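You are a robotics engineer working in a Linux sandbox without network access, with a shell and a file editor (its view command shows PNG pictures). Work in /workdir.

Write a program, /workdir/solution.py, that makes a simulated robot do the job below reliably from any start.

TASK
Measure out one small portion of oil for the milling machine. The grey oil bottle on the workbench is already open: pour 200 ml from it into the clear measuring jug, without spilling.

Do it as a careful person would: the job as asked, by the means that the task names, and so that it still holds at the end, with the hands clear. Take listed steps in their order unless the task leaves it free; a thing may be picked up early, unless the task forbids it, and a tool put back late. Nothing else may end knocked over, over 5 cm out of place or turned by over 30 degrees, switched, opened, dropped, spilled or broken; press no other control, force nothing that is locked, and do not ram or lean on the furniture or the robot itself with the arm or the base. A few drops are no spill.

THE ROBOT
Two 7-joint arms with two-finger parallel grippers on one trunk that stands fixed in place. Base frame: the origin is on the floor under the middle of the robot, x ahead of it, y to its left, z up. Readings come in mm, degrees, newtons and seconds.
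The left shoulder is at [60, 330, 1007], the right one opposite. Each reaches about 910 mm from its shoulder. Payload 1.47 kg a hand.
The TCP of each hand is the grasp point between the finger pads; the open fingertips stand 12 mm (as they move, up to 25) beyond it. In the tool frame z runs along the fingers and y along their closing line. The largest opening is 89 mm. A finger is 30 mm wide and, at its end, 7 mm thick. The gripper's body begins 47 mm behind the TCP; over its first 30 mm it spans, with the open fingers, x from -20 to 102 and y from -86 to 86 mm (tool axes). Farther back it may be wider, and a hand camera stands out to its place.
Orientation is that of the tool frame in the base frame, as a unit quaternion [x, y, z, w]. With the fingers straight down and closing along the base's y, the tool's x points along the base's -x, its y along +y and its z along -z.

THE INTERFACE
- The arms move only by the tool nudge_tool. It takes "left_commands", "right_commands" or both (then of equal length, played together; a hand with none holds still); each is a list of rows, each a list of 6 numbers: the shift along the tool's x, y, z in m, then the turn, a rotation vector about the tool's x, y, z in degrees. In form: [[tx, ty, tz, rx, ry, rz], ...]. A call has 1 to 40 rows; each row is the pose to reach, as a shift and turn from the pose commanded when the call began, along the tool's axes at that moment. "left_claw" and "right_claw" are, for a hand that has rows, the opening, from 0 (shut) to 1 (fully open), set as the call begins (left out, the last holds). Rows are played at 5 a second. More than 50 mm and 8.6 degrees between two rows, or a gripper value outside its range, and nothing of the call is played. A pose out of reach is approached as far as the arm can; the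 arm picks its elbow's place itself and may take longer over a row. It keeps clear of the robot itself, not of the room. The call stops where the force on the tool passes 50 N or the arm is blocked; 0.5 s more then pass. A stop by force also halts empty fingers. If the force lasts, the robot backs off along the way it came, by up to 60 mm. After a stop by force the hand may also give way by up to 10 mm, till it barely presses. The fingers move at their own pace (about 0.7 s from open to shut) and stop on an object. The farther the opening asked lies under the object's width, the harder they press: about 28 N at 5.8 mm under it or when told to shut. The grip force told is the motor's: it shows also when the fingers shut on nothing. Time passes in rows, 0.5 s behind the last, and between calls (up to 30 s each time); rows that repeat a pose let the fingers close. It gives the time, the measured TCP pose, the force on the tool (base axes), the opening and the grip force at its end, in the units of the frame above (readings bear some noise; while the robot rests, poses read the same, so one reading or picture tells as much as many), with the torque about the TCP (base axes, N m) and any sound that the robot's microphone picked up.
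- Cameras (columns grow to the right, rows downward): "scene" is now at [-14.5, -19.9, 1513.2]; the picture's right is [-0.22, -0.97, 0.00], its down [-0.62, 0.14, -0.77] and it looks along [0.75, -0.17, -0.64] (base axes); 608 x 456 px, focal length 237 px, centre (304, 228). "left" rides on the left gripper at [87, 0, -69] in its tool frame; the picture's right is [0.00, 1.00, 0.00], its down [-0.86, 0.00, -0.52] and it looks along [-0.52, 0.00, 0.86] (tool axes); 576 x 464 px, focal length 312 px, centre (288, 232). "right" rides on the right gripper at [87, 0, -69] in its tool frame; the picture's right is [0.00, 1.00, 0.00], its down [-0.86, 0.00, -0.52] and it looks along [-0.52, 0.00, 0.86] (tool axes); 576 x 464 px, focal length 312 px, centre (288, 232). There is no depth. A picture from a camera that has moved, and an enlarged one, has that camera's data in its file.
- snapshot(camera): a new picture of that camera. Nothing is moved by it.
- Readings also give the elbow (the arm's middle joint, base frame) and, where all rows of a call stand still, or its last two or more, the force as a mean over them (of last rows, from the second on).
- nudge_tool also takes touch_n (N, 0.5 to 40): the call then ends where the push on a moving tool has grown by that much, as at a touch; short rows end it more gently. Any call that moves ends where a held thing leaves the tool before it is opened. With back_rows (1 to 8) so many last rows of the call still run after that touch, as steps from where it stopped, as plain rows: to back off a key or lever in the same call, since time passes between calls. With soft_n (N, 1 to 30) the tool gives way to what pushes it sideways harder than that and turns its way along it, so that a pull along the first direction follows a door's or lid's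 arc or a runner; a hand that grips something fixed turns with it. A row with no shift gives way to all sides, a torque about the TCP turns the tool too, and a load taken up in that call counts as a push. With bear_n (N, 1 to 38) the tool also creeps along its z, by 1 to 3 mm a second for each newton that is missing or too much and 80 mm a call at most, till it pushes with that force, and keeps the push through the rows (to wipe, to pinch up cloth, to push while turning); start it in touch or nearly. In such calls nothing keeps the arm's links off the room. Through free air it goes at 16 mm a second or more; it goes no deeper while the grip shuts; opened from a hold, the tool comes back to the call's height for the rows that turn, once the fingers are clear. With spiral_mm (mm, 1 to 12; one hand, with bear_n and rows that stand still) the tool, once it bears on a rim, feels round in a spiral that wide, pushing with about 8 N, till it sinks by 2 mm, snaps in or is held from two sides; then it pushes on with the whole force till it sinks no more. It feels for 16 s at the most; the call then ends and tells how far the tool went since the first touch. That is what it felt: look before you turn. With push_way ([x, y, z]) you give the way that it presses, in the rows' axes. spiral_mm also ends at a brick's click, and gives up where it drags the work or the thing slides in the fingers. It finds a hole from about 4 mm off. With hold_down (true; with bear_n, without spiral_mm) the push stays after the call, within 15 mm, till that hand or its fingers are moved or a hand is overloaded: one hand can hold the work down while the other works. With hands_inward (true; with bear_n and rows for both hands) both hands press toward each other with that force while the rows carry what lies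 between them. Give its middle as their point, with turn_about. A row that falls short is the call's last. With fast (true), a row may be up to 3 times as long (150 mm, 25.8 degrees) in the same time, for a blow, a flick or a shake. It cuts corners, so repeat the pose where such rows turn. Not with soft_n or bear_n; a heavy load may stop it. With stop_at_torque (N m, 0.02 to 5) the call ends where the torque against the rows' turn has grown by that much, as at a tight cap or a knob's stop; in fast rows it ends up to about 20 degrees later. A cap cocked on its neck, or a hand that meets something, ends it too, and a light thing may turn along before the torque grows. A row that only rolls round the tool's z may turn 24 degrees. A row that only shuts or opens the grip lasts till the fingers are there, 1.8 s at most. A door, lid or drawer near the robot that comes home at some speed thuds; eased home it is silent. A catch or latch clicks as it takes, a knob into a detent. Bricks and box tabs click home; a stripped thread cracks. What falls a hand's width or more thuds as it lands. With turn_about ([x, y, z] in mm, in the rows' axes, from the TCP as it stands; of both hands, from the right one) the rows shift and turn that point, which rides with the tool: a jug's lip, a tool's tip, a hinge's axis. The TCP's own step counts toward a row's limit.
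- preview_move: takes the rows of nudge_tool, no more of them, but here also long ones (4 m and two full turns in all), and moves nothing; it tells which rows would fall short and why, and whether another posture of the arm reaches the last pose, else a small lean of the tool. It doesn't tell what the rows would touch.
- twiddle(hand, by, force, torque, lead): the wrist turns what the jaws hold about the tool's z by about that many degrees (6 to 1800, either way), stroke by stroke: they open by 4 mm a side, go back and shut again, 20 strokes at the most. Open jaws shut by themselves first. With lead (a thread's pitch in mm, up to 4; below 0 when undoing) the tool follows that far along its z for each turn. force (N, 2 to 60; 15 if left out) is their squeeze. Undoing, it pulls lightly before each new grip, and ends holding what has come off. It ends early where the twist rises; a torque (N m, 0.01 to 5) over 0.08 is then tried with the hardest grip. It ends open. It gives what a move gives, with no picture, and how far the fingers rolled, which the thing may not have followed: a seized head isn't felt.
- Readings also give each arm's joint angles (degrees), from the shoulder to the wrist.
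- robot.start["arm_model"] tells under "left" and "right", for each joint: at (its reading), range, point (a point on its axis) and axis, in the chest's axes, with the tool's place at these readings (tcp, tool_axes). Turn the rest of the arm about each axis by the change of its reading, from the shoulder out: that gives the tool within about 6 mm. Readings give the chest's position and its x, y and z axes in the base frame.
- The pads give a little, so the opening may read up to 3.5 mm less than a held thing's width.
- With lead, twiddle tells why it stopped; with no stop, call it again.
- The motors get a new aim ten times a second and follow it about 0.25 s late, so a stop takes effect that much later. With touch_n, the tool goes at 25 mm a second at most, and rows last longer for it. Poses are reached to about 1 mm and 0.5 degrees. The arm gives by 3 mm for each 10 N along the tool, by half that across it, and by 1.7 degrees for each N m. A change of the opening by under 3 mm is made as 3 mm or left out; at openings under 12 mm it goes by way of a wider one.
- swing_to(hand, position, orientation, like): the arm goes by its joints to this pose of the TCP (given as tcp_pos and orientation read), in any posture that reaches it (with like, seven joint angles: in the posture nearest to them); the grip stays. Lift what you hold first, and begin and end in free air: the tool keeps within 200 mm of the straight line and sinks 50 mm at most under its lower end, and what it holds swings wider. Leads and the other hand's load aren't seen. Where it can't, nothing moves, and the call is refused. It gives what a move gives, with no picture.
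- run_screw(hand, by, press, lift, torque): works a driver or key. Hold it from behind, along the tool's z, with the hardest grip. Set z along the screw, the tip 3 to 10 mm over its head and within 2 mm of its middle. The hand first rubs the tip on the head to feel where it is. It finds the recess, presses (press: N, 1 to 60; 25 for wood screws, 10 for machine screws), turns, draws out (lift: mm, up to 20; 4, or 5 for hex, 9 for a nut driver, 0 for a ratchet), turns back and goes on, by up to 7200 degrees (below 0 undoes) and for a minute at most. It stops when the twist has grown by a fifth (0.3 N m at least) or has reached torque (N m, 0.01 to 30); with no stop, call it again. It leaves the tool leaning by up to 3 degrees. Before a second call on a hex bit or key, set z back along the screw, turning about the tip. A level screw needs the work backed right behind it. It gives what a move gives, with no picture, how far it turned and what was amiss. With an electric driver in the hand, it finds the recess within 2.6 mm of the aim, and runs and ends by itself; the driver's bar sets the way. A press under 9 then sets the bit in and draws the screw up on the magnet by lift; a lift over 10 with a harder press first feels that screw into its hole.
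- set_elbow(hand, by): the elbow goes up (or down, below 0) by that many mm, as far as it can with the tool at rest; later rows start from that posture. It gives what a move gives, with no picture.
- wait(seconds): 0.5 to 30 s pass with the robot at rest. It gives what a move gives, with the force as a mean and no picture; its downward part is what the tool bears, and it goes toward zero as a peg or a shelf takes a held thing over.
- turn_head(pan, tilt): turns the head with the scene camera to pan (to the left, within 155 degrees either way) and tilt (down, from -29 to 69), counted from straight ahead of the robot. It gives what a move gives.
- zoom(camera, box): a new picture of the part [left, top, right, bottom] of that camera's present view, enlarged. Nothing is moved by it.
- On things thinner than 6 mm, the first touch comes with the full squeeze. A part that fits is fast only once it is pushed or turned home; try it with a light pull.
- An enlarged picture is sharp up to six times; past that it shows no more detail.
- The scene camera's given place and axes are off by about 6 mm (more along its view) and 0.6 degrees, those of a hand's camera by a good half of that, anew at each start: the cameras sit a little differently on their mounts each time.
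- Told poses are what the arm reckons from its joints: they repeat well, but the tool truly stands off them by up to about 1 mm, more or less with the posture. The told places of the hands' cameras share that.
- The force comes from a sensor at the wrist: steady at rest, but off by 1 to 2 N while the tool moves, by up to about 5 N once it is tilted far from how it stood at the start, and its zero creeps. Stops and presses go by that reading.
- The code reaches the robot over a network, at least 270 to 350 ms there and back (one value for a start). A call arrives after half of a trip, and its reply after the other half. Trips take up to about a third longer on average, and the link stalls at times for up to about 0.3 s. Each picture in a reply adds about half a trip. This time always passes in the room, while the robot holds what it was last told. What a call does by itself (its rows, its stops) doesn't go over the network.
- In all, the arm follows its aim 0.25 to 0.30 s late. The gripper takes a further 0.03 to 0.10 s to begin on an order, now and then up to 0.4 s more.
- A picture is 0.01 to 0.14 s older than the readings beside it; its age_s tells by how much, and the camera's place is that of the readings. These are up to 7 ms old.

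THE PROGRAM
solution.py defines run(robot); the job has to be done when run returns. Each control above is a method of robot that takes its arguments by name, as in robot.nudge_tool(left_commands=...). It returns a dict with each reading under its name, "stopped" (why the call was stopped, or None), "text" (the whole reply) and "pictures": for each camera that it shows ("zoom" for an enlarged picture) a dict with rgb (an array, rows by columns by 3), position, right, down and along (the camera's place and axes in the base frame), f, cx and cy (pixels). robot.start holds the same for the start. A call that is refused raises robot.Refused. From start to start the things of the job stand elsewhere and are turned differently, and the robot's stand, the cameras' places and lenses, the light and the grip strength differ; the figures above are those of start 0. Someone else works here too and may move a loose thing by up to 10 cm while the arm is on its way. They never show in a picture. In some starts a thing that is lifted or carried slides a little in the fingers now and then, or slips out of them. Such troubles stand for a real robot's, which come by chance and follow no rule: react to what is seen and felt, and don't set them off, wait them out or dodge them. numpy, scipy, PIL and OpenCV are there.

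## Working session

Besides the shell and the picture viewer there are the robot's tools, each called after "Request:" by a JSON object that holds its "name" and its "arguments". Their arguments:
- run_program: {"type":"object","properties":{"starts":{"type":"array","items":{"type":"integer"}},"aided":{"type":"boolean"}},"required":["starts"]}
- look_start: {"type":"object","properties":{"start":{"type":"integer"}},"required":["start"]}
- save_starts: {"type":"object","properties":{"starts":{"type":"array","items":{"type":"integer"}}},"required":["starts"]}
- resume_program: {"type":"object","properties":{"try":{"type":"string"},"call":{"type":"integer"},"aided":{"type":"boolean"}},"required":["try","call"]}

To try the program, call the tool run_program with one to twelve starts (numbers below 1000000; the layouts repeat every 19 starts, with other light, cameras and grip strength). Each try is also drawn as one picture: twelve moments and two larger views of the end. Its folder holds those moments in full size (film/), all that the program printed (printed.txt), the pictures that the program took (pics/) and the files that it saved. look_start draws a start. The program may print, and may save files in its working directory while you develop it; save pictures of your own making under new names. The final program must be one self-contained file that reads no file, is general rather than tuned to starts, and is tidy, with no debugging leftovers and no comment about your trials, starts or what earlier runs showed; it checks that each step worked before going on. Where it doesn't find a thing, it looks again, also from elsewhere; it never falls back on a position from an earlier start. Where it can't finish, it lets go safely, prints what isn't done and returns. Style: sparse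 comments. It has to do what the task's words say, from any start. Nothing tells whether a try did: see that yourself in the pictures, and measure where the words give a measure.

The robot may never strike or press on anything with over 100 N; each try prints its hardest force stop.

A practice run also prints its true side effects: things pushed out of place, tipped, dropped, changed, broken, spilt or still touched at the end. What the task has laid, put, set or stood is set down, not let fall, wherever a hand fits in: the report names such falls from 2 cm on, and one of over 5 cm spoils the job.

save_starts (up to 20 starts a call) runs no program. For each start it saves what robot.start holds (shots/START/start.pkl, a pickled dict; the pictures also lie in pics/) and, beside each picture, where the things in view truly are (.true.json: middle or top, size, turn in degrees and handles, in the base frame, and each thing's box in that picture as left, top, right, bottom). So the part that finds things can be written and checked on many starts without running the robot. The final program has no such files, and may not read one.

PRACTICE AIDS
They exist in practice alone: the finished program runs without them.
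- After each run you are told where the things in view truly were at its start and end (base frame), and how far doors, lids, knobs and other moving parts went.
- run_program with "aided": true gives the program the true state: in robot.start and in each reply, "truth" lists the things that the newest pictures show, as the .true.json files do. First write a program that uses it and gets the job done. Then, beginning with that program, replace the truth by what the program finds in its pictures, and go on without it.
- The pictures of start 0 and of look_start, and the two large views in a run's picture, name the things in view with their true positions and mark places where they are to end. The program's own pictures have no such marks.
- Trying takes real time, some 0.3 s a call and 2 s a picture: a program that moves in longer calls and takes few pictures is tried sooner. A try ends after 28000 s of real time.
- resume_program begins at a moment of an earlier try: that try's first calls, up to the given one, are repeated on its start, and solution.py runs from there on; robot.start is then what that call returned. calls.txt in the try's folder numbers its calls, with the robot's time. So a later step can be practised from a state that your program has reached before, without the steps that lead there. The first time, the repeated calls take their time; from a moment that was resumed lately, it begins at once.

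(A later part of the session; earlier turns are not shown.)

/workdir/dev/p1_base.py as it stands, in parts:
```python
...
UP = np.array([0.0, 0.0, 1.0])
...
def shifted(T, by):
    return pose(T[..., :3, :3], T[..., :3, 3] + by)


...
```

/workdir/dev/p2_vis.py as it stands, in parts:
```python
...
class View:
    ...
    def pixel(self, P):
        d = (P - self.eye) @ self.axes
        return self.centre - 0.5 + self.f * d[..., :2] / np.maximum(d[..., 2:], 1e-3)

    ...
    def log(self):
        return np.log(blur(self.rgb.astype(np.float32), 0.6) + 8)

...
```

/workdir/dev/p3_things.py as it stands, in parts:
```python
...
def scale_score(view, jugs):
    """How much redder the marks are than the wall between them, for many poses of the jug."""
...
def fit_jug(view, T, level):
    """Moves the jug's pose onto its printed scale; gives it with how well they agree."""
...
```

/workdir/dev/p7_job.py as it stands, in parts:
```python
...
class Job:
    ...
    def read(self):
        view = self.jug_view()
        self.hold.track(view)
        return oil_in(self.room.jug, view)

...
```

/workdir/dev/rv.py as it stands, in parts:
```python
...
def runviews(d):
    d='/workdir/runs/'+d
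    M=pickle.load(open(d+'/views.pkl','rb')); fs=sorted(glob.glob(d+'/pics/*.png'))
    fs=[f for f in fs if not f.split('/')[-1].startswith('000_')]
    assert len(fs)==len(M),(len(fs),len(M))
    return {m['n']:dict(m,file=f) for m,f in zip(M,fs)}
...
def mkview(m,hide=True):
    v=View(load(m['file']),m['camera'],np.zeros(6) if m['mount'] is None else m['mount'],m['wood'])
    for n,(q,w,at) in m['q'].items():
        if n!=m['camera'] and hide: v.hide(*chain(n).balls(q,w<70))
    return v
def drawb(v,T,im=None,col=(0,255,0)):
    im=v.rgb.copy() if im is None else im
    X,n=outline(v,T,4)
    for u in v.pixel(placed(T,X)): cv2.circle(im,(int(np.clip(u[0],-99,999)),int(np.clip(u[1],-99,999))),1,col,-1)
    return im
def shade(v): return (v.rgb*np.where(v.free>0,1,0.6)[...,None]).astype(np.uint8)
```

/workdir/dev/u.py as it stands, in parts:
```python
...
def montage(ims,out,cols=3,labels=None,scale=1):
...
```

```bash
cd /workdir/runs; ls | tr '\n' ' '; echo; for d in 010_start1 010_start4 010_start9; do ls -d ${d}* ; done; for d in $(ls -d 010_* | head -4); do echo $d; grep -E "^(dose|poured|final|taken)" $d/log.txt | cut -c1-70; done
```

```text
002_start10 003_start0 004_start1 005_start1 006_start1 007_start0 007_start10 007_start13 007_start17 007_start2 007_start5 008_start1 008_start11 008_start12 008_start14 008_start15 008_start16 008_start3 008_start4 008_start6 008_start7 008_start8 008_start9 009_start0 009_start1 009_start2 009_start4 009_start5 009_start8 010_start10 010_start11 010_start12 010_start13 010_start14 010_start15 010_start16 010_start3 010_start6 010_start7 010_start8 010_start9 011_start1 011_start10 011_start12 011_start15 011_start7 011_start9 012_start9 013_start1 014_start1 015_start1 016_start1 017_start1 018_start1 019_start1 020_start1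 021_start1 022_start1 023_start1 024_start1 025_start1 026_start1 
010_start10
010_start11
010_start12
010_start13
010_start14
010_start15
010_start16
010_start9
010_start10
taken left side 180 weight 6.06
dose 70.5 80.81 604.74 0.0 0.0 [-0.7 -0.7 -6.1]
dose 72.8 81.47 574.74 0.0 0.0 [-0.4 -0.6 -6.3]
dose 74.4 82.13 544.74 0.73 0.19 [-0.8 -0.8 -6.3]
dose 76.1 82.79 514.74 4.27 1.29 [-0.6 -0.9 -6.1]
dose 77.7 83.45 484.74 8.96 2.49 [-0.8 -0.6 -6.2]
dose 79.3 84.22 449.74 18.12 4.33 [-0.9 -0.6 -6.2]
dose 81.0 84.99 414.74 26.46 5.3 [-0.9 -0.7 -6. ]
dose 82.6 85.77 379.74 44.1 7.87 [-0.6 -0.5 -5.5]
dose 84.2 86.51 345.76 66.69 12.57 [-0.8 -0.7 -5.5]
dose 85.7 87.12 318.36 95.2 16.48 [-0.8 -0.9 -5.2]
dose 87.3 87.44 303.87 120.32 17.3 [-0.9 -0.6 -4.9]
dose 88.9 87.48 302.09 134.83 12.38 [-0.9 -0.9 -4.9]
dose 90.5 87.59 296.75 152.8 10.15 [-0.9 -0.7 -4.8]
dose 92.1 87.68 292.96 163.69 9.02 [-1.  -0.7 -4.4]
dose 93.7 87.79 287.59 181.47 8.96 [-0.8 -0.6 -4.4]
poured 192.9
final 191.43
010_start11
taken left side 180 weight 6.38
taken left side 180 weight 6.68
dose 114.0 79.37 670.0 0.0 0.0 [ 0.7  0.1 -6.4]
dose 115.7 80.03 640.0 0.0 0.0 [ 0.9  0.2 -6.3]
dose 117.2 80.7 610.0 0.0 0.0 [ 1.   0.3 -6.4]
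dose 118.8 81.36 580.0 0.0 0.0 [ 0.7  0.1 -6.5]
dose 120.3 82.02 550.0 0.0 0.0 [ 1.   0.1 -6.7]
dose 121.9 82.68 520.0 1.15 0.37 [ 0.7  0.1 -6.4]
dose 123.5 83.34 490.0 6.77 2.12 [ 0.9  0.3 -6.3]
dose 125.1 84.11 455.0 17.5 5.11 [ 1.  -0.1 -6.4]
dose 126.6 84.88 420.0 27.29 6.62 [ 0.9  0.  -6.2]
dose 128.1 85.65 385.0 36.26 6.25 [ 0.9  0.  -5.8]
dose 130.4 86.42 350.0 75.89 12.79 [ 0.9  0.3 -5.7]
dose 132.0 87.19 315.0 101.98 16.85 [ 1.1  0.  -5.6]
dose 133.6 87.45 303.06 125.15 15.39 [ 1.1  0.2 -5.9]
dose 135.2 87.53 299.5 143.72 13.05 [ 1.   0.2 -5.2]
dose 136.7 87.53 299.76 154.15 9.35 [ 1.2  0.  -5. ]
dose 138.2 87.61 295.8 169.43 8.57 [ 1.1  0.4 -5. ]
dose 139.8 87.73 290.65 173.68 6.3 [ 0.9  0.2 -4.8]
dose 141.3 87.93 281.47 189.36 6.43 [ 0.7  0.  -4.8]
poured 198.74
final 197.8
taken left side 180 weight 4.5
010_start12
taken left side 180 weight 7.34
dose 72.7 77.27 739.47 0.0 0.0 [-0.8 -0.3 -6.7]
dose 74.3 78.26 709.47 0.0 0.0 [-0.7 -0.2 -6.9]
dose 76.0 79.17 679.47 0.0 0.0 [-0.5 -0.3 -6.7]
dose 77.5 79.83 649.47 0.0 0.0 [-0.7 -0.4 -6.7]
dose 79.1 80.49 619.47 1.98 0.64 [-0.6 -0.3 -6.8]
dose 80.7 81.15 589.47 7.08 2.21 [-0.6 -0.1 -6.8]
dose 82.2 81.92 554.47 16.88 4.81 [-0.9 -0.4 -6.8]
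dose 83.8 82.69 519.47 25.73 6.01 [-0.7 -0.4 -6.4]
dose 85.5 83.46 484.47 46.27 8.91 [-0.8 -0.2 -6.4]
dose 87.1 84.2 451.05 69.03 13.12 [-0.7 -0.3 -6.1]
dose 88.6 84.78 424.42 96.34 16.15 [-0.6 -0.2 -5.8]
dose 90.2 85.1 409.74 116.42 15.29 [-0.8 -0.4 -5.7]
dose 91.7 85.28 401.58 136.28 12.88 [-0.7 -0.4 -5.2]
dose 93.2 85.33 399.35 155.45 13.01 [-0.7 -0.3 -5.1]
dose 94.8 85.3 400.87 167.15 9.96 [-0.7 -0.2 -5.1]
dose 96.3 85.39 396.81 183.57 9.07 [-0.7 -0.2 -4.9]
poured 193.44
final 193.68
010_start13
taken right neck 270 weight 7.84
taken left side 180 weight 7.78
dose 119.9 75.59 785.79 0.0 0.0 [ 0.4  0.5 -7. ]
dose 121.5 76.73 755.79 0.0 0.0 [ 0.6  0.9 -7. ]
dose 123.0 77.72 725.79 0.0 0.0 [ 0.7  0.8 -6.8]
dose 124.5 78.71 695.79 1.15 0.38 [ 0.6  0.7 -6.9]
dose 126.1 79.47 665.79 10.21 3.29 [ 0.5  0.7 -7. ]
dose 127.6 80.24 630.79 21.04 6.42 [ 0.5  0.7 -6.7]
dose 129.1 81.01 595.79 27.92 5.9 [ 0.9  0.8 -6.8]
dose 130.6 81.78 560.79 42.26 7.07 [ 0.7  1.2 -6.2]
dose 132.2 82.54 526.4 67.23 12.68 [ 0.6  1.  -6.3]
dose 133.7 83.14 499.15 99.34 18.41 [ 0.7  0.8 -6. ]
dose 135.2 83.31 491.18 120.56 17.78 [ 0.6  0.9 -5.6]
dose 136.8 83.29 492.35 139.52 12.96 [ 0.7  0.8 -5.5]
dose 138.4 83.32 490.62 153.25 10.21 [ 0.6  0.9 -5.5]
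dose 139.9 83.41 486.91 160.39 6.73 [ 0.8  0.9 -5.2]
dose 141.4 83.58 479.01 170.75 5.83 [ 0.8  0.9 -5.2]
dose 142.9 83.78 469.76 184.79 8.14 [ 0.6  0.8 -5.2]
poured 195.16
final 192.66
taken right neck 240 weight 5.98ls: cannot access '010_start4*': No such file or directory
```

```bash
cd /workdir/dev; cat rv.py u.py; ls; df -h /workdir | tail -1
```

```text
import glob,pickle,sys,re
from u import *
for _f in ('p1_base','p2_vis','p3_things','p4_room','p5_arm','p6_plan','p7_job'): exec(compile(open(f'/workdir/dev/{_f}.py').read(),_f,'exec'))
class Rb: pass
def runviews(d):
    d='/workdir/runs/'+d
    M=pickle.load(open(d+'/views.pkl','rb')); fs=sorted(glob.glob(d+'/pics/*.png'))
    fs=[f for f in fs if not f.split('/')[-1].startswith('000_')]
    assert len(fs)==len(M),(len(fs),len(M))
    return {m['n']:dict(m,file=f) for m,f in zip(M,fs)}
_CH={}
def chain(n):
    if n not in _CH: _CH[n]=Chain(pickle.load(open('/workdir/shots/0/start.pkl','rb')),n)
    return _CH[n]
def mkview(m,hide=True):
    v=View(load(m['file']),m['camera'],np.zeros(6) if m['mount'] is None else m['mount'],m['wood'])
    for n,(q,w,at) in m['q'].items():
        if n!=m['camera'] and hide: v.hide(*chain(n).balls(q,w<70))
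    return v
def drawb(v,T,im=None,col=(0,255,0)):
    im=v.rgb.copy() if im is None else im
    X,n=outline(v,T,4)
    for u in v.pixel(placed(T,X)): cv2.circle(im,(int(np.clip(u[0],-99,999)),int(np.clip(u[1],-99,999))),1,col,-1)
    return im
def shade(v): return (v.rgb*np.where(v.free>0,1,0.6)[...,None]).astype(np.uint8)
import json,numpy as np,cv2
from PIL import Image
np.set_printoptions(precision=1,suppress=True,linewidth=160)
def load(p):
    p=p.replace('.png','')
    d=json.load(open(p+'.json'));d={k:(np.array(v,float) if isinstance(v,list) else v) for k,v in d.items()}
    d['rgb']=np.array(Image.open(p+'.png').convert('RGB'));return d
def ray(pic,u,v):
    return pic['along']+pic['right']*(u-pic['cx'])/pic['f']+pic['down']*(v-pic['cy'])/pic['f']
def onz(pic,u,v,z):
    r=ray(pic,u,v);return pic['position']+r*(z-pic['position'][2])/r[2]
def project(pic, P):
    d = np.asarray(P, float) - pic['position']
    z = d @ np.array(pic['along'])
    return np.stack([pic['cx'] + pic['f'] * (d @ np.array(pic['right'])) / z, pic['cy'] + pic['f'] * (d @ np.array(pic['down'])) / z], -1)
def montage(ims,out,cols=3,labels=None,scale=1):
    ims=[np.array(Image.open(i).convert('RGB')) if isinstance(i,str) else i for i in ims]
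    ims=[np.dstack([i]*3) if i.ndim==2 else i for i in ims]
    if scale!=1: ims=[cv2.resize(i,None,fx=scale,fy=scale,interpolation=cv2.INTER_AREA if scale<1 else cv2.INTER_CUBIC) for i in ims]
    h=max(i.shape[0] for i in ims);w=max(i.shape[1] for i in ims)
    W=np.zeros((h*((len(ims)+cols-1)//cols),w*min(cols,len(ims)),3),np.uint8)
    for k,i in enumerate(ims):
        i=np.ascontiguousarray(i).copy()
        if labels: cv2.putText(i,str(labels[k]),(4,16),0,0.55,(255,0,0),2)
        W[h*(k//cols):h*(k//cols)+i.shape[0],w*(k%cols):w*(k%cols)+i.shape[1]]=i
    Image.fromarray(W).save(out)
b1.py
base.py
c1.py
cal.pkl
data.py
dry.py
exp1.py
exp10.py
exp11.py
exp12.py
exp13.py
exp2.py
exp3.py
exp4.py
exp5.py
exp6.py
exp7.py
exp8.py
exp9.py
fitb.py
hooks.py
j1.py
j2.py
j3.py
k2.py
kin0.py
lib.py
m1.py
m2.py
m3.py
m4.py
m5.py
mk.sh
p1_base.py
p2_vis.py
p3_things.py
p4_room.py
p5_arm.py
p6_plan.py
p7_job.py
res.py
rooms.pkl
rv.py
st1.py
t1.py
t10.py
t11.py
t12.py
t2.py
t3.py
t4.py
t5.py
t6.py
t7.py
t8.py
t9.py
u.py
vis.py
x1.py
x2.py
x3.py
x4.py
x5.py
xh.py
/dev/vda        252G  2.8G   79G   4% /
```

```bash
cd /workdir/dev; cat > fl1.py <<'E'
import glob,re,numpy as np
from scipy.optimize import least_squares
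runs=[]
for d in sorted(glob.glob('/workdir/runs/010_*')):
    L=open(d+'/log.txt').read().split('\n')
    r=np.array([[float(x) for x in l.split()[1:5]] for l in L if l.startswith('dose')])
    fin=[float(l.split()[1]) for l in L if l.startswith(('poured','final'))]
    w=[float(l.split()[-1]) for l in L if l.startswith('taken left side')]
    runs.append((d[-7:],r,np.mean(fin),w))
def sim(r,t0,k,n,slope,lag):
    # time of reading = arm.time+0.25 ; tilt changes right after the reading
    ts=np.arange(r[0,0],r[-1,0]+0.6,0.05)
    tilt=np.interp(ts,np.ravel(np.c_[r[:,0]-0.55,r[:,0]-0.3]),np.ravel(np.c_[np.r_[r[0,1],r[:-1,1]],r[:,1]]))
    v=0;V=[]
    for t in tilt:
        v+=0.05*k*max((slope*(t-t0)-v)/100,0)**n;V.append(v)
    return np.interp(r[:,0]+0.25-lag,ts,V)
def res(x):
    e=[]
    for i,(nm,r,f,w) in enumerate(runs):
        m=sim(r,x[4+i],*x[:4]); ok=r[:,3]>40
        e+=list((m-r[:,3]-5)[ok])+list(0.3*(m-r[:,3]-5*(r[:,3]>5))[~ok])
    return np.array(e)
x0=np.r_[10,1.5,45,0.3,[r[np.argmax(r[:,3]>1),1]-1 for _,r,_,_ in runs]]
s=least_squares(res,x0,x_scale=np.r_[1,.1,1,.2,[.1]*len(runs)]);x=s.x
np.set_printoptions(precision=2,suppress=True,linewidth=170)
print(x,s.fun.std())
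for i,(nm,r,f,w) in enumerate(runs):
    m=sim(r,x[4+i],*x[:4]);print(nm,w[-2:],round(x[4+i],1),np.round(m-r[:,3]-5)[-13:].astype(int),'final',round(f+5-m[-1],1),'flow',round((m[-1]-m[-2])/(r[-1,0]-r[-2,0]),1))
E
python fl1.py
```

```text
[ 0.    9.84 47.04 -0.12 72.4  72.32 70.04 68.31 71.38 72.66 68.33 71.44 69.11 67.66 68.5  72.43] 1.8828461063641229
start10 [6.06] 72.4 [-3 -4 -4 -5  0  1  2 -1 -2  3  0  2 -4] final 14.9 flow 7.1
start11 [6.68, 4.5] 72.3 [-1 -2 -5 -2  7 -3 -3 -2 -1  3 -1  6  0] final 8.9 flow 6.6
start12 [7.34] 70.0 [-2 -2 -2 -3  1  0  2 -1  3  3 -1  0 -6] final 15.8 flow 6.8
start13 [7.78] 68.3 [-2 -6 -8 -2  3  3 -2 -1 -2 -2  2  2 -2] final 11.3 flow 6.6
start14 [6.79] 71.4 [-4 -2 -1 -3 -5 -2  2  3  4 -1  1 -4 -4] final 21.4 flow 7.0
start15 [6.2] 72.7 [-2 -4 -7 -1  2  4 -1 -2 -2 -1 -1  3  0] final 17.3 flow 6.5
start16 [7.93] 68.3 [-4 -3 -4 -7 -6  1  2 -3 -4 -1  2  1  2] final 16.4 flow 7.2
_start3 [7.37] 71.4 [-4 -4 -2  0 -3 -5 -2  4 -1 -2  3 -3  1] final 26.7 flow 9.9
_start6 [7.79] 69.1 [-4 -3 -3 -4 -8 -2 -4  1 -3  2  3  3 -3] final 20.3 flow 8.5
_start7 [8.12] 67.7 [-5 -4 -3 -5 -9 -7 -6 -2 -2  4  0  4  1] final 21.5 flow 8.3
_start8 [7.87, 6.28] 68.5 [-4 -3 -3 -9 -8  2  3 -2  0  0  0  2 -2] final 15.1 flow 7.1
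_start9 [6.52] 72.4 [-5 -4 -3 -2 -1 -3 -6  0  0  2  1 -1 -2] final 33.2 flow 11.8/workdir/dev/fl1.py:16: RuntimeWarning: overflow encountered in scalar power
  v+=0.05*k*max((slope*(t-t0)-v)/100,0)**n;V.append(v)
```

```bash
cd /workdir/dev; cat > fl2.py <<'E'
exec(open('fl1.py').read().split("np.set_print")[0])
k,n,slope,lag=x[:4]
TILTS = np.array([50, 60, 65, 70, 73, 76, 79, 91, 96, 105]);CAP = np.array([990, 950, 920, 874, 835, 778, 687, 142, -30, -200])
tk=lambda ml: float(np.interp(-ml,-CAP,TILTS))
rng=np.random.default_rng(0)
def one(t0,div,lo,hi,G,back,v0=0,kept=850,stepmax=30,show=False):
    v=v0;t=0;tilt=tk(kept);hist=[(0,v0)];peak=0
    def adv(dt,tilt):
        nonlocal v,t,peak
        for _ in range(int(dt/0.05)):
            q=k*max((slope*(tilt-t0)-v)/100,0)**n; v+=0.05*q;t+=0.05;peak=max(peak,q)
        return q
    q=adv(0.6,tilt)
    for _ in range(80):
        ml=v+rng.normal(0,1+0.2*min(q,10)) if v>30 else max(v-5,0)*0.9
        hist.append((t,ml));tr=t
        ts,ms=np.array(hist[-back:]).T
        flow,now=np.polyfit(ts-t,ms,1); flow=max(flow,0)
        cycle=hist[-1][0]-hist[-2][0]
        missing=200-now-1.6*flow
        if show: print('%.1f %.2f v%.1f q%.1f flow %.1f'%(t,tilt,v,q,flow))
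        if missing<flow*cycle:
            adv(1.65+0.2*int(max(missing,0)/max(flow,1)/0.2),tilt);break
        wanted=np.clip(missing/div,lo,hi)
        kept-=np.clip(flow*cycle+G*(wanted-flow),-25,stepmax)
        adv(0.85,tilt);tilt=tk(kept);q=adv(0.75+(0.7 if rng.random()<0.05 else 0),tilt)
    return v,t,q,peak,kept
for par in [(6,6,15,3,3),(8,3,12,3,3),(8,3,12,3,4),(10,3,12,3,3),(10,3,12,2.5,4),(10,2.5,10,3,4),(12,2.5,10,3,4),(12,3,10,3,4),(12,3,10,3,3)]:
    R=np.array([one(rng.uniform(66,75),*par) for _ in range(150)])
    print(par,'v %.1f +- %.1f (%.0f..%.0f) t %.0f endq %.1f (%.1f..%.1f) peak %.1f'%(R[:,0].mean(),R[:,0].std(),R[:,0].min(),R[:,0].max(),R[:,1].mean(),R[:,2].mean(),R[:,2].min(),R[:,2].max(),R[:,3].max()))
r=one(70,10,3,12,3,4,show=True)
for short in (8,15,30):
    R=np.array([one(70,10,3,12,3,4,v0=200-short,kept=r[4]+short+10) for _ in range(100)]);print(short,R[:,:3].mean(0),R[:,:3].std(0))
E
python fl2.py 2>&1 | grep -v -i warn
```

```text
(6, 6, 15, 3, 3) v 187.1 +- 7.9 (165..209) t 33 endq 8.0 (5.9..13.3) peak 20.3
(8, 3, 12, 3, 3) v 194.0 +- 5.6 (174..207) t 39 endq 4.4 (3.6..7.6) peak 16.1
(8, 3, 12, 3, 4) v 193.5 +- 6.1 (175..203) t 40 endq 4.0 (3.3..7.8) peak 17.8
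(10, 3, 12, 3, 3) v 196.9 +- 3.5 (186..204) t 43 endq 3.7 (3.4..4.2) peak 16.6
(10, 3, 12, 2.5, 4) v 195.8 +- 3.8 (180..204) t 40 endq 4.1 (3.7..6.6) peak 16.6
(10, 2.5, 10, 3, 4) v 197.5 +- 2.9 (187..204) t 44 endq 3.2 (2.8..3.9) peak 15.5
(12, 2.5, 10, 3, 4) v 198.2 +- 2.3 (190..205) t 46 endq 3.0 (2.8..3.2) peak 15.6
(12, 3, 10, 3, 4) v 198.0 +- 2.7 (190..206) t 47 endq 3.3 (3.1..3.6) peak 15.6
(12, 3, 10, 3, 3) v 197.7 +- 3.5 (188..207) t 45 endq 3.5 (3.2..3.9) peak 14.3
0.5 71.85 v0.0 q0.0 flow 0.0
2.2 73.79 v0.0 q0.0 flow 0.0
3.7 75.37 v0.0 q0.0 flow 0.0
5.3 76.59 v0.0 q0.0 flow 0.0
6.9 77.58 v0.1 q0.1 flow 0.0
8.5 78.57 v0.5 q0.4 flow 0.0
10.2 79.37 v1.4 q0.9 flow 0.0
11.8 80.03 v3.4 q1.6 flow 0.0
13.4 80.70 v6.9 q2.8 flow 0.3
15.0 81.36 v12.8 q4.6 flow 1.4
16.6 82.02 v22.0 q6.9 flow 3.2
18.2 82.68 v35.1 q9.5 flow 7.8
19.8 83.23 v51.7 q11.2 flow 10.3
22.0 83.70 v77.5 q10.6 flow 11.5
23.6 84.18 v95.1 q11.5 flow 10.4
25.2 84.44 v112.5 q10.5 flow 10.6
26.8 84.58 v127.9 q9.0 flow 10.1
28.4 84.63 v140.9 q7.4 flow 10.2
30.0 84.58 v151.4 q5.9 flow 8.2
31.6 84.54 v159.9 q4.9 flow 6.0
33.2 84.56 v167.2 q4.3 flow 4.7
34.8 84.61 v173.7 q4.0 flow 4.7
36.4 84.66 v179.8 q3.7 flow 4.7
38.0 84.72 v185.5 q3.5 flow 4.2
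8 [199.25250413   3.442        2.16773526] [2.54560463 1.08827202 0.13660234]
15 [198.74688506   6.4205       2.28949989] [3.29751805 1.50514277 0.17491458]
30 [199.69749184  12.8715       2.63573048] [2.24427747 1.13453195 0.10758719]
```

```bash
cd /workdir/runs; grep -vE "^(dose| fit_)" 010_start3/log.txt | cut -c1-210 | awk '/taken/{f=1} f' | grep -vE "^  #[0-9]+ nudge_tool left 1 " | head -50; grep -n "spilled\|side effect\|hardest" -i 010_start3/*.txt | head
```

```text
taken left side 180 weight 7.37
  #83 nudge_tool left 11 121.5 [ 627.7  211.  1016.2] [-14  25   1 119 -74 -59  36] F [ 0.7  0.3 -5. ] M [0.38, 0.39, -0.11] 56.8  
 track 84 [0. 0. 0.] 0.48 0.36 [ 644.3  193.6 1037.7] ([653.0, 183.0, 1007.0], 132.0, 0)
  #86 nudge_tool left 11 126.3 [ 640.7  376.7 1028.2] [-22  21  -6 124 -66 -58  35] F [ 0.9  0.4 -5.2] M [0.2, 0.5, -0.11] 56.8  
 track 87 [0. 0. 0.] 0.34 0.28 [ 662.4  366.6 1049.7] ([675.0, 360.0, 1019.0], 154.0, 0)
  #89 nudge_tool left 11 130.6 [ 805.   428.7 1027. ] [-19  40  -3  90 -57 -38  43] F [ 0.5  0.4 -4.8] M [0.08, 0.57, -0.06] 56.8  
 track 90 [0. 0. 0.] 0.29 0.24 [ 828.6  424.4 1048.5] ([842.0, 421.0, 1017.0], 168.0, 0)
  #92 nudge_tool left 13 135.5 [ 793.2  360.5 1108.1] [ 18  28 -32 105 -22 -34 -14] F [ 1.2 -0.2 -5.5] M [-0.21, 0.56, 0.0] 56.8  
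 track 93 [21.   0.   1.5] 0.79 0.33 [ 816.6  354.9 1107.4] ([831.0, 360.0, 1101.0], 169.0, 45)
  #95 nudge_tool left 13 140.3 [ 793.5  364.4 1082.4] [ 33  42 -50 106  -8 -46 -41] F [ 0.5  0.3 -4.9] M [-0.32, 0.62, -0.03] 56.8  
 track 96 [24. -6. -3.] 0.62 0.3 [ 817.7  365.7 1084.2] ([833.0, 371.0, 1078.0], 176.0, 76)
 track 98 [ 24. -10.  -3.] 0.69 0.3 [ 816.8  361.5 1080.7] ([832.0, 364.0, 1075.0], 170.0, 78)
 track 100 [ 24. -12.  -3.] 0.65 0.33 [ 816.2  360.4 1079.7] ([832.0, 362.0, 1075.0], 166.0, 78)
 track 102 [ 22.5 -12.   -3. ] 0.66 0.34 [ 816.6  358.5 1081.1] ([832.0, 360.0, 1076.0], 164.0, 79)
 track 104 [ 21. -12.  -3.] 0.66 0.35 [ 816.2  359.6 1081.5] ([832.0, 362.0, 1076.0], 164.0, 79)
 track 106 [ 22.5 -12.   -3. ] 0.63 0.34 [ 816.7  361.6 1080.6] ([833.0, 363.0, 1075.0], 164.0, 80)
 track 108 [ 22.5 -12.   -3. ] 0.61 0.34 [ 816.8  360.4 1080. ] ([833.0, 362.0, 1075.0], 164.0, 81)
 track 110 [ 22.5 -12.   -3. ] 0.63 0.34 [ 816.   360.3 1080. ] ([832.0, 362.0, 1075.0], 164.0, 82)
 track 112 [ 22.5 -12.   -3. ] 0.6 0.34 [ 816.3  360.4 1079.4] ([832.0, 362.0, 1075.0], 165.0, 82)
 track 114 [ 22.5 -12.   -3. ] 0.6 0.33 [ 816.7  360.6 1078.9] ([833.0, 362.0, 1074.0], 165.0, 83)
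 track 116 [ 22.5 -12.   -3. ] 0.59 0.32 [ 816.8  360.5 1079.3] ([833.0, 362.0, 1074.0], 165.0, 84)
 track 118 [ 22.5 -11.   -3. ] 0.62 0.32 [ 815.7  360.2 1079. ] ([832.0, 361.0, 1073.0], 165.0, 85)
 track 120 [ 24. -11.  -3.] 0.62 0.33 [ 816.5  360.8 1078.1] ([832.0, 362.0, 1073.0], 166.0, 85)
 track 122 [ 25.5 -12.   -3. ] 0.57 0.31 [ 816.8  361.5 1077.3] ([832.0, 361.0, 1073.0], 166.0, 86)
 track 124 [ 25.5 -12.   -3. ] 0.56 0.3 [ 816.6  359.6 1077.4] ([832.0, 359.0, 1074.0], 165.0, 86)
 track 126 [ 24. -12.  -3.] 0.62 0.31 [ 816.3  358.5 1078.1] ([832.0, 359.0, 1074.0], 165.0, 86)
  #127 nudge_tool left 13 172.0 [ 791.1  357.4 1093.9] [ 19  40 -41 101 -25 -54 -24] F [ 1.2  0.2 -2.7] M [-0.18, 0.62, -0.04] 56.8  
 track 129 [ 21.  -10.   -1.5] 0.54 0.3 [ 814.8  352.4 1096.1] ([831.0, 355.0, 1090.0], 164.0, 64)
poured 189.11
  #130 nudge_tool left 5 178.4 [ 788.8  344.8 1124.3] [ 17  32 -34 103 -28 -46  -8] F [ 0.8  0.4 -2.6] M [-0.16, 0.62, -0.05] 56.8  
 track 131 [21. -8.  3.] 0.75 0.4 [ 811.9  337.6 1123.1] ([830.0, 345.0, 1115.0], 168.0, 44)
  #132 nudge_tool left 12 182.4 [ 804.9  431.8 1049.4] [ -9  42 -16  90 -44 -49  41] F [ 1.   0.7 -2.6] M [0.08, 0.58, -0.12] 56.8  
 track 133 [21. -8.  3.] 0.4 0.26 [ 828.   424.7 1049.8] ([843.0, 424.0, 1036.0], 168.0, 1)
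  #134 nudge_tool left 11 186.6 [ 649.6  375.4 1051.6] [  1  16 -19 136 -31 -61  19] F [ 0.9  0.2 -2.4] M [0.09, 0.59, -0.05] 56.8  
 track 135 [21. -8.  3.] 0.4 0.32 [ 672.9  368.7 1052.1] ([689.0, 369.0, 1039.0], 169.0, 1)
  #137 nudge_tool left 11 191.1 [ 603.9  218.5 1049.3] [ 25  10  -5 147  21 -60  -8] F [ 1.2  0.4 -2.8] M [0.01, 0.51, -0.05] 56.4  
 track 138 [21. -8.  3.] 0.4 0.29 [ 627.7  214.3 1049.8] ([641.0, 216.0, 1029.0], 177.0, 9)
  #141 nudge_tool left 11 197.2 [ 664.7   83.5 1031.5] [ 24  24  -3 127  -3 -55   3] F [ 1.   0.5 -2.8] M [0.19, 0.49, -0.12] 56.4  
 track 142 [21. -8.  3.] 0.49 0.39 [ 685.5   71.2 1032. ] ([699.0, 69.0, 1012.0], 156.0, 9)
  #144 nudge_tool left 11 201.7 [ 719.    69.8 1015.8] [  1  50   2  82 -71 -58  45] F [-0.6  2.   4.1] M [0.1, 0.13, -0.16] 56.4  
 track 145 [21. -8.  3.] 0.48 0.4 [ 729.7   48.1 1016.5] ([740.0, 38.0, 997.0], 123.0, 9)
  #148 nudge_tool left 32 206.2 [ 718.8   69.9 1015.6] [  0  50   2  82 -71 -58  45] F [1.1 1.  0.9] M [0.23, 0.16, -0.2] 56.4 stopped in row 4 (left hand): the force on the tool changed by as much as was asked
   TRUTH way oil bottle ([732.0, 49.0, 991.0], 122.0, 0)
  #149 nudge_tool left 5 208.5 [ 720.    69.5 1016. ] [  1  50   2  81 -72 -58  46] F [1.  0.3 1.9] M [0.22, 0.17, -0.15] 88.8  
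  #150 nudge_tool left 4 210.2 [ 659.2  161.  1028.7] [ -7  38  -1 101 -74 -68  40] F [0.8 0.3 1.8] M [0.21, 0.15, -0.13] 88.8  
  #151 nudge_tool left 5 212.1 [ 649.4  176.  1157. ] [ -8  27  -3  91 -84 -67  63] F [1.  0.8 1.9] M [0.22, 0.17, -0.18] 88.8  
  #154 swing_to left 0 216.5 [ 479.9  319.8 1250.4] [ 12 -45  -9 134   0  36  -8] F [0.3 0.6 1.9] M [-0.03, 0.24, -0.05] 88.8  
final 189.42
```

```bash
cd /workdir/dev; cat > y1.py <<'E'
from rv import *
V=runviews('010_start3')
ims=[];lab=[]
for n in (84,87,90,93,133,135,138,142,145):
    m=V[n];v=mkview(m)
    ims.append(drawb(v,m['q']['left'][2]@m['held'],shade(v)));lab.append(n)
montage(ims,'/tmp/a.png',3,lab,0.8)
print([(n,m['camera']) for n,m in V.items() if m['camera']!='scene' and m['held'] is not None])
E
python y1.py
```

```text
[]
```

View /tmp/a.png

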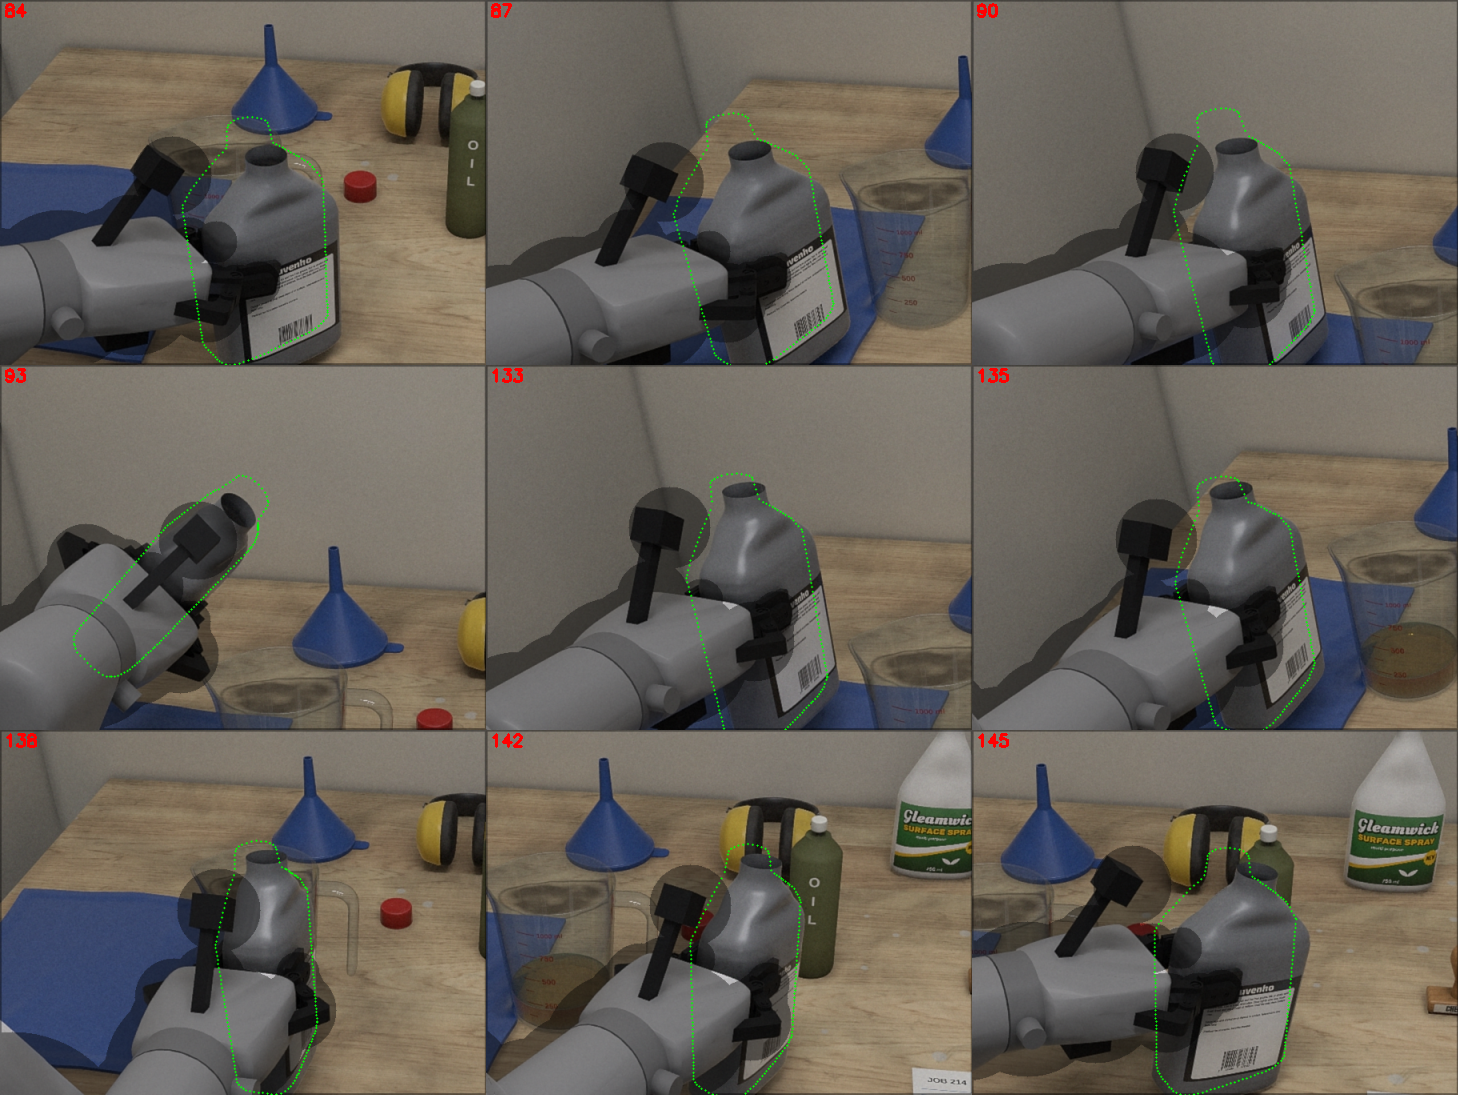

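```bash
cd /workdir/dev; cat > y2.py <<'E'
from rv import *
ims=[];lab=[]
for d in ('010_start3','010_start10','010_start13','010_start8'):
    V=runviews(d); ns=sorted(V)
    for a,b in zip(ns,ns[2:]):
        if V[a]['camera']!='scene' and V[b]['held'] is not None and V[a]['held'] is None:
            m=V[a];v=mkview(m);ims.append(drawb(v,m['bottle'],shade(v)));lab.append(d[4:]+' %d'%a)
montage(ims[:9],'/tmp/a.png',3,lab,0.7)
E
python y2.py; cd ../runs; for d in 010_start8 010_start11 010_start16; do echo $d; grep -E "^( track|taken|setback)" $d/log.txt | awk '{k=$3 $4 $5; if (k!=p || /^taken|^setback/) print; p=k}' | cut -c1-150 | head -24; done
```

```text
010_start8
 track 36 [-1.5  1.   0. ] 0.81 0.49 [ 626.9 -143.3 1014.1] ([626.0, -144.0, 1013.0], -151.0, 0)
taken right side 0 weight 7.98
 track 38 [ 3.  1. -3.] 0.76 0.45 [ 625.2 -127.5 1007.3] ([624.0, -130.0, 1005.0], -174.0, 1)
 track 63 [0. 0. 0.] 0.75 0.44 [ 626.4 -132.7 1011.8] ([624.0, -133.0, 1013.0], -174.0, 0)
taken left side 0 weight 7.87
 track 66 [-1.5  0.   0. ] 0.76 0.43 [ 591.    50.8 1039.1] ([589.0, 51.0, 1038.0], -170.0, 0)
 track 69 [3. 0. 0.] 0.74 0.41 [ 652.9  216.5 1046. ] ([651.0, 217.0, 1044.0], -166.0, 1)
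 track 72 [ 4.5 -1.   0. ] 0.82 0.35 [ 805.1  265.9 1048.6] ([804.0, 267.0, 1048.0], 160.0, 1)
 track 75 [ 9. -1.  0.] 0.77 0.43 [ 778.   190.4 1122.3] ([779.0, 192.0, 1120.0], 161.0, 45)
 track 82 [ 7.5 -1.  -3. ] 0.74 0.35 [ 783.1  203.9 1083.3] ([786.0, 208.0, 1079.0], 162.0, 77)
 track 84 [ 9. -1. -3.] 0.74 0.36 [ 784.2  206.3 1080.9] ([786.0, 210.0, 1077.0], 162.0, 78)
 track 90 [ 9. -2. -3.] 0.73 0.33 [ 783.7  205.8 1080. ] ([787.0, 209.0, 1077.0], 162.0, 81)
 track 94 [ 9. -1. -3.] 0.72 0.33 [ 783.4  204.9 1080.3] ([787.0, 208.0, 1077.0], 161.0, 82)
 track 98 [ 9. -2. -3.] 0.73 0.33 [ 783.8  205.8 1079.3] ([787.0, 209.0, 1076.0], 163.0, 83)
 track 111 [ 7.5 -1.   1.5] 0.74 0.41 [ 775.   183.9 1124.1] ([779.0, 188.0, 1121.0], 160.0, 45)
 track 113 [10.5 -3.   3. ] 0.81 0.32 [ 805.1  265.4 1046.8] ([808.0, 268.0, 1044.0], 158.0, 2)
 track 115 [13.5 -3.   3. ] 0.79 0.35 [ 646.   207.4 1054.2] ([649.0, 210.0, 1049.0], 178.0, 4)
 track 118 [12. -3.  0.] 0.77 0.42 [ 606.3   45.7 1039.9] ([609.0, 46.0, 1034.0], -174.0, 3)
 track 121 [12.  -3.  -1.5] 0.77 0.43 [ 625.4 -130.2 1013.4] ([628.0, -132.0, 1007.0], -174.0, 2)
 track 147 [-1.5  0.  -1.5] 0.78 0.4 [ 626.9 -131.9 1013.7] ([625.0, -133.0, 1013.0], -174.0, 0)
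taken left side 0 weight 6.28
 track 149 [-3.   1.  -1.5] 0.81 0.47 [ 625.4 -143.6 1014. ] ([625.0, -146.0, 1012.0], -152.0, 0)
010_start11
 track 36 [-1.5  0.  -1.5] 0.79 0.43 [ 592.9 -120.2 1013.6] ([593.0, -120.0, 1013.0], 100.0, 1)
taken left side 180 weight 6.38
 track 38 [-1.5  0.   0. ] 0.74 0.46 [ 623.4 -100.7 1011.8] ([625.0, -99.0, 1011.0], 123.0, 0)
 track 63 [-1.5  1.   0. ] 0.78 0.45 [ 624.4  -99.1 1013.8] ([626.0, -99.0, 1012.0], 123.0, 0)
taken left side 180 weight 6.68
 track 66 [-1.5  1.   0. ] 0.78 0.4 [ 586.9   85.9 1037.1] ([588.0, 86.0, 1036.0], 133.0, 0)
 track 70 [-1.5  2.  -1.5] 0.79 0.38 [ 619.9  269.1 1048.4] ([621.0, 270.0, 1046.0], 165.0, 1)
 track 73 [3. 0. 0.] 0.83 0.35 [ 776.6  322.3 1045.4] ([779.0, 324.0, 1042.0], 170.0, 4)
 track 76 [ 4.5  0.  -3. ] 0.68 0.33 [ 762.   244.2 1127.2] ([765.0, 246.0, 1124.0], 172.0, 45)
 track 79 [ 6. -1. -3.] 0.68 0.38 [ 765.2  260.8 1081.9] ([768.0, 263.0, 1079.0], 172.0, 79)
 track 95 [ 6. -2. -3.] 0.74 0.42 [ 765.   259.7 1080. ] ([767.0, 262.0, 1078.0], 171.0, 85)
 track 101 [ 7.5 -2.  -3. ] 0.74 0.43 [ 764.3  260.8 1078.7] ([766.0, 261.0, 1077.0], 170.0, 87)
 track 116 [ 7.5 -3.  -1.5] 0.67 0.37 [ 764.   256.2 1093.5] ([765.0, 256.0, 1094.0], 170.0, 66)
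 track 118 [ 6. -2. -3.] 0.63 0.31 [ 760.7  240.7 1127.9] ([763.0, 241.0, 1127.0], 169.0, 45)
 track 120 [ 4.5 -2.  -1.5] 0.78 0.34 [ 775.1  322.6 1052.9] ([777.0, 322.0, 1052.0], 170.0, 0)
 track 129 [ 9. -6.  3.] 0.82 0.4 [ 620.8 -102.6 1006.7] ([627.0, -104.0, 1002.0], 124.0, 4)
setback the bottle didn't come up
 track 156 [0. 0. 0.] 0.53 0.32 [ 629.5  -99.4 1015.7] ([630.0, -97.0, 992.0], 126.0, 0)
 track 199 [-1.5  0.   0. ] 0.76 0.45 [ 629.4  -96.3 1014.3] ([631.0, -96.0, 1013.0], 126.0, 0)
taken left side 180 weight 4.5
 track 201 [-3.  0.  0.] 0.79 0.45 [ 592.3 -120.  1014.5] ([594.0, -120.0, 1012.0], 102.0, 0)
010_start16
 track 36 [ 0.   0.  -1.5] 0.81 0.32 [ 722.1 -119.2 1014.2] ([723.0, -120.0, 1013.0], 108.0, 1)
taken right neck 270 weight 7.83
 track 38 [-1.5  0.  -3. ] 0.83 0.24 [ 640.1  -84.7 1015.6] ([642.0, -87.0, 1013.0], 127.0, 0)
 track 41 [-3.  0. -3.] 0.75 0.26 [ 654.9  -99.9 1014.6] ([657.0, -102.0, 1011.0], 146.0, 0)
 track 66 [-3.   1.  -1.5] 0.77 0.37 [ 659.4  -99.8 1017.4] ([659.0, -101.0, 1014.0], 146.0, 0)
taken left side 180 weight 7.93
 track 69 [-3.  1.  0.] 0.74 0.4 [ 605.6   69.7 1038.8] ([606.0, 70.0, 1035.0], 144.0, 1)
 track 73 [4.5 0.  1.5] 0.82 0.41 [ 613.8  246.8 1044. ] ([615.0, 248.0, 1039.0], 158.0, 2)
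 track 76 [10.5 -3.   0. ] 0.83 0.33 [ 778.7  326.  1043.9] ([780.0, 326.0, 1041.0], 170.0, 3)
 track 79 [10.5 -2.  -1.5] 0.74 0.36 [ 762.2  243.8 1128.3] ([765.0, 245.0, 1125.0], 170.0, 45)
 track 82 [12. -2. -3.] 0.67 0.36 [ 767.2  262.  1084.8] ([769.0, 263.0, 1082.0], 171.0, 74)
 track 84 [12. -3. -3.] 0.67 0.35 [ 767.3  261.2 1082.3] ([770.0, 262.0, 1079.0], 171.0, 76)
 track 92 [13.5 -3.  -3. ] 0.66 0.38 [ 767.1  262.2 1081. ] ([769.0, 262.0, 1079.0], 170.0, 80)
 track 94 [12. -3. -3.] 0.69 0.36 [ 766.9  259.8 1081.4] ([769.0, 261.0, 1079.0], 170.0, 81)
 track 100 [13.5 -3.  -3. ] 0.7 0.4 [ 767.   263.  1079.8] ([769.0, 263.0, 1077.0], 170.0, 83)
 track 104 [12. -3. -3.] 0.72 0.39 [ 767.   260.  1079.9] ([769.0, 261.0, 1077.0], 170.0, 83)
 track 113 [13.5 -4.  -1.5] 0.51 0.29 [ 766.4  256.7 1099.3] ([768.0, 256.0, 1099.0], 170.0, 62)
 track 115 [10.5 -2.  -1.5] 0.67 0.33 [ 762.7  239.8 1128.7] ([765.0, 241.0, 1126.0], 169.0, 45)
 track 117 [ 9. -3.  0.] 0.82 0.34 [ 777.8  323.8 1051.8] ([780.0, 324.0, 1048.0], 170.0, 1)
 track 152 [-1.5  0.  -1.5] 0.77 0.31 [ 661.9  -98.9 1014.7] ([663.0, -100.0, 1012.0], 146.0, 1)
taken right neck 240 weight 6.26
 track 154 [-1.5  0.  -1.5] 0.79 0.39 [ 684.5 -114.5 1014.5] ([685.0, -116.0, 1012.0], 126.0, 1)
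```

View /tmp/a.png

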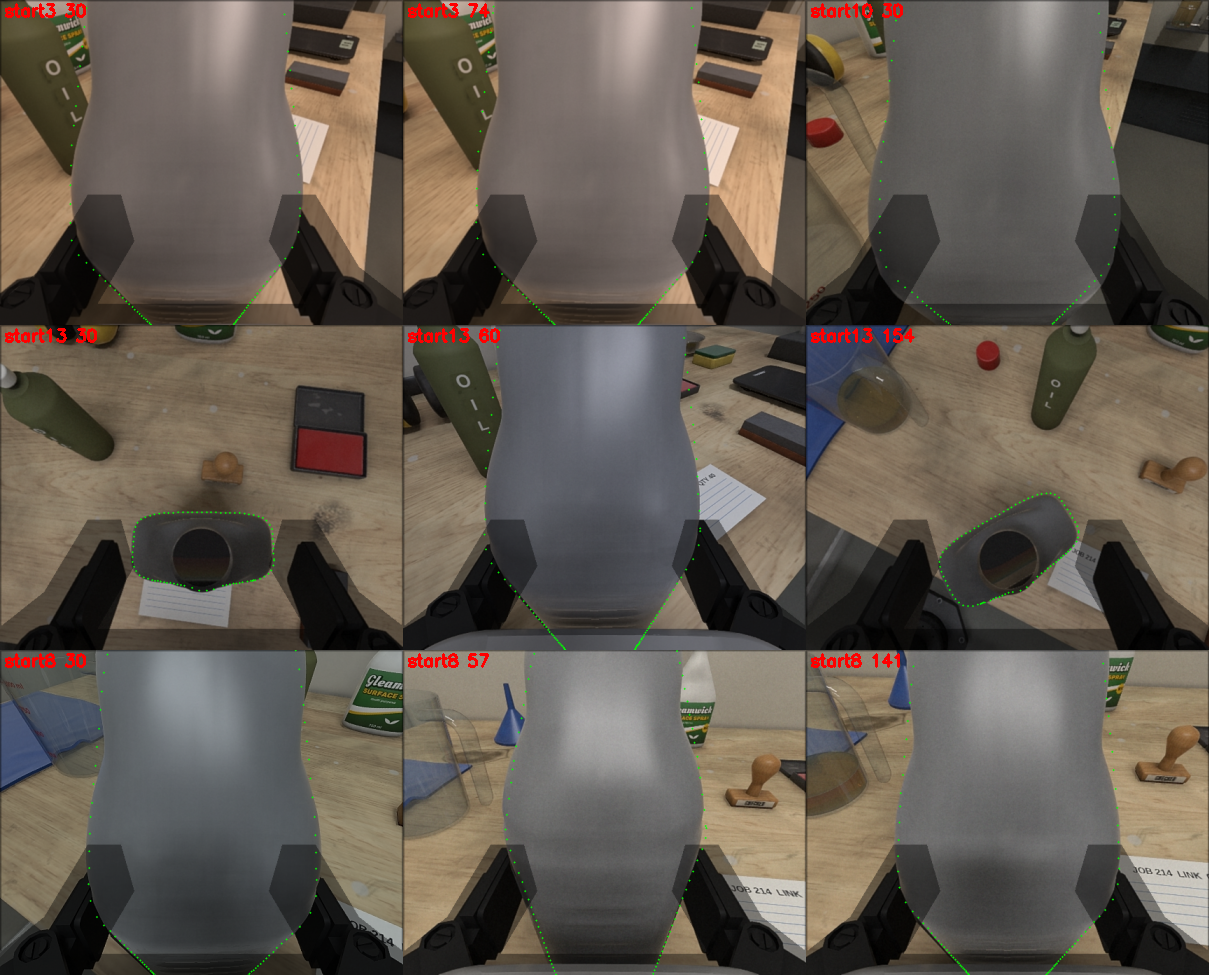

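```bash
cd /workdir/dev; cat > y3.py <<'E'
from rv import *
import time
for d in sorted(glob.glob('/workdir/runs/010_*')):
    d=d.split('/')[-1];V=runviews(d)
    out=[]
    for n,m in V.items():
        if m['tilt']>=45 and m['f']>1000:
            v=mkview(m)
            if np.abs(v.pixel(m['jug'][:3,3]+110*UP)-[304,228]).max()>25: continue
            t=time.process_time();s=scale_score(v,m['jug'][None])[0];t1=time.process_time()-t
            off=scale_score(v,shifted(m['jug'],np.array([[20,0,0],[0,20,0],[-20,0,0],[0,-20,0],[60,30,0]])))
            t=time.process_time();mt=fit_jug(v,m['jug'],m['level'])[1] if len(out)%4==0 else 0;t2=time.process_time()-t
            out.append((s,off.max(),mt,t1,t2))
    o=np.array(out);print(d[4:],len(o),'score %.3f..%.3f off %.3f'%(o[:,0].min(),o[:,0].max(),o[:,1].max()),'match',np.round(100*o[::4,2]),'t %.2f %.2f'%(o[:,3].max(),o[:,4].max()))
E
python y3.py; grep -l "jug isn't seen" ../runs/*/log.txt ../runs/*/printed.txt
```

```text
start10 17 score 0.076..0.079 off 0.023 match [92. 92. 93. 93. 93.] t 0.03 0.67
start11 20 score 0.066..0.077 off 0.022 match [91. 91. 91. 91. 90.] t 0.03 0.73
start12 18 score 0.076..0.079 off 0.021 match [92. 92. 92. 93. 92.] t 0.03 0.76
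start13 18 score 0.069..0.077 off 0.037 match [92. 92. 92. 91. 90.] t 0.03 0.50
start14 17 score 0.073..0.077 off 0.032 match [91. 91. 91. 90. 89.] t 0.03 0.71
start15 19 score 0.066..0.076 off 0.035 match [91. 91. 91. 90. 89.] t 0.03 0.62
start16 17 score 0.072..0.077 off 0.022 match [92. 92. 92. 93. 91.] t 0.03 0.73
start3 18 score 0.069..0.075 off 0.027 match [89. 89. 88. 89. 88.] t 0.03 0.51
start6 17 score 0.073..0.079 off 0.027 match [91. 91. 92. 92. 90.] t 0.02 0.61
start7 16 score 0.070..0.076 off 0.023 match [90. 90. 91. 92.] t 0.03 0.58
start8 17 score 0.069..0.076 off 0.025 match [91. 90. 91. 91. 90.] t 0.02 0.77
start9 16 score 0.067..0.074 off 0.023 match [89. 88. 88. 90.] t 0.02 0.61
../runs/009_start5/log.txt
../runs/009_start5/printed.txt
```

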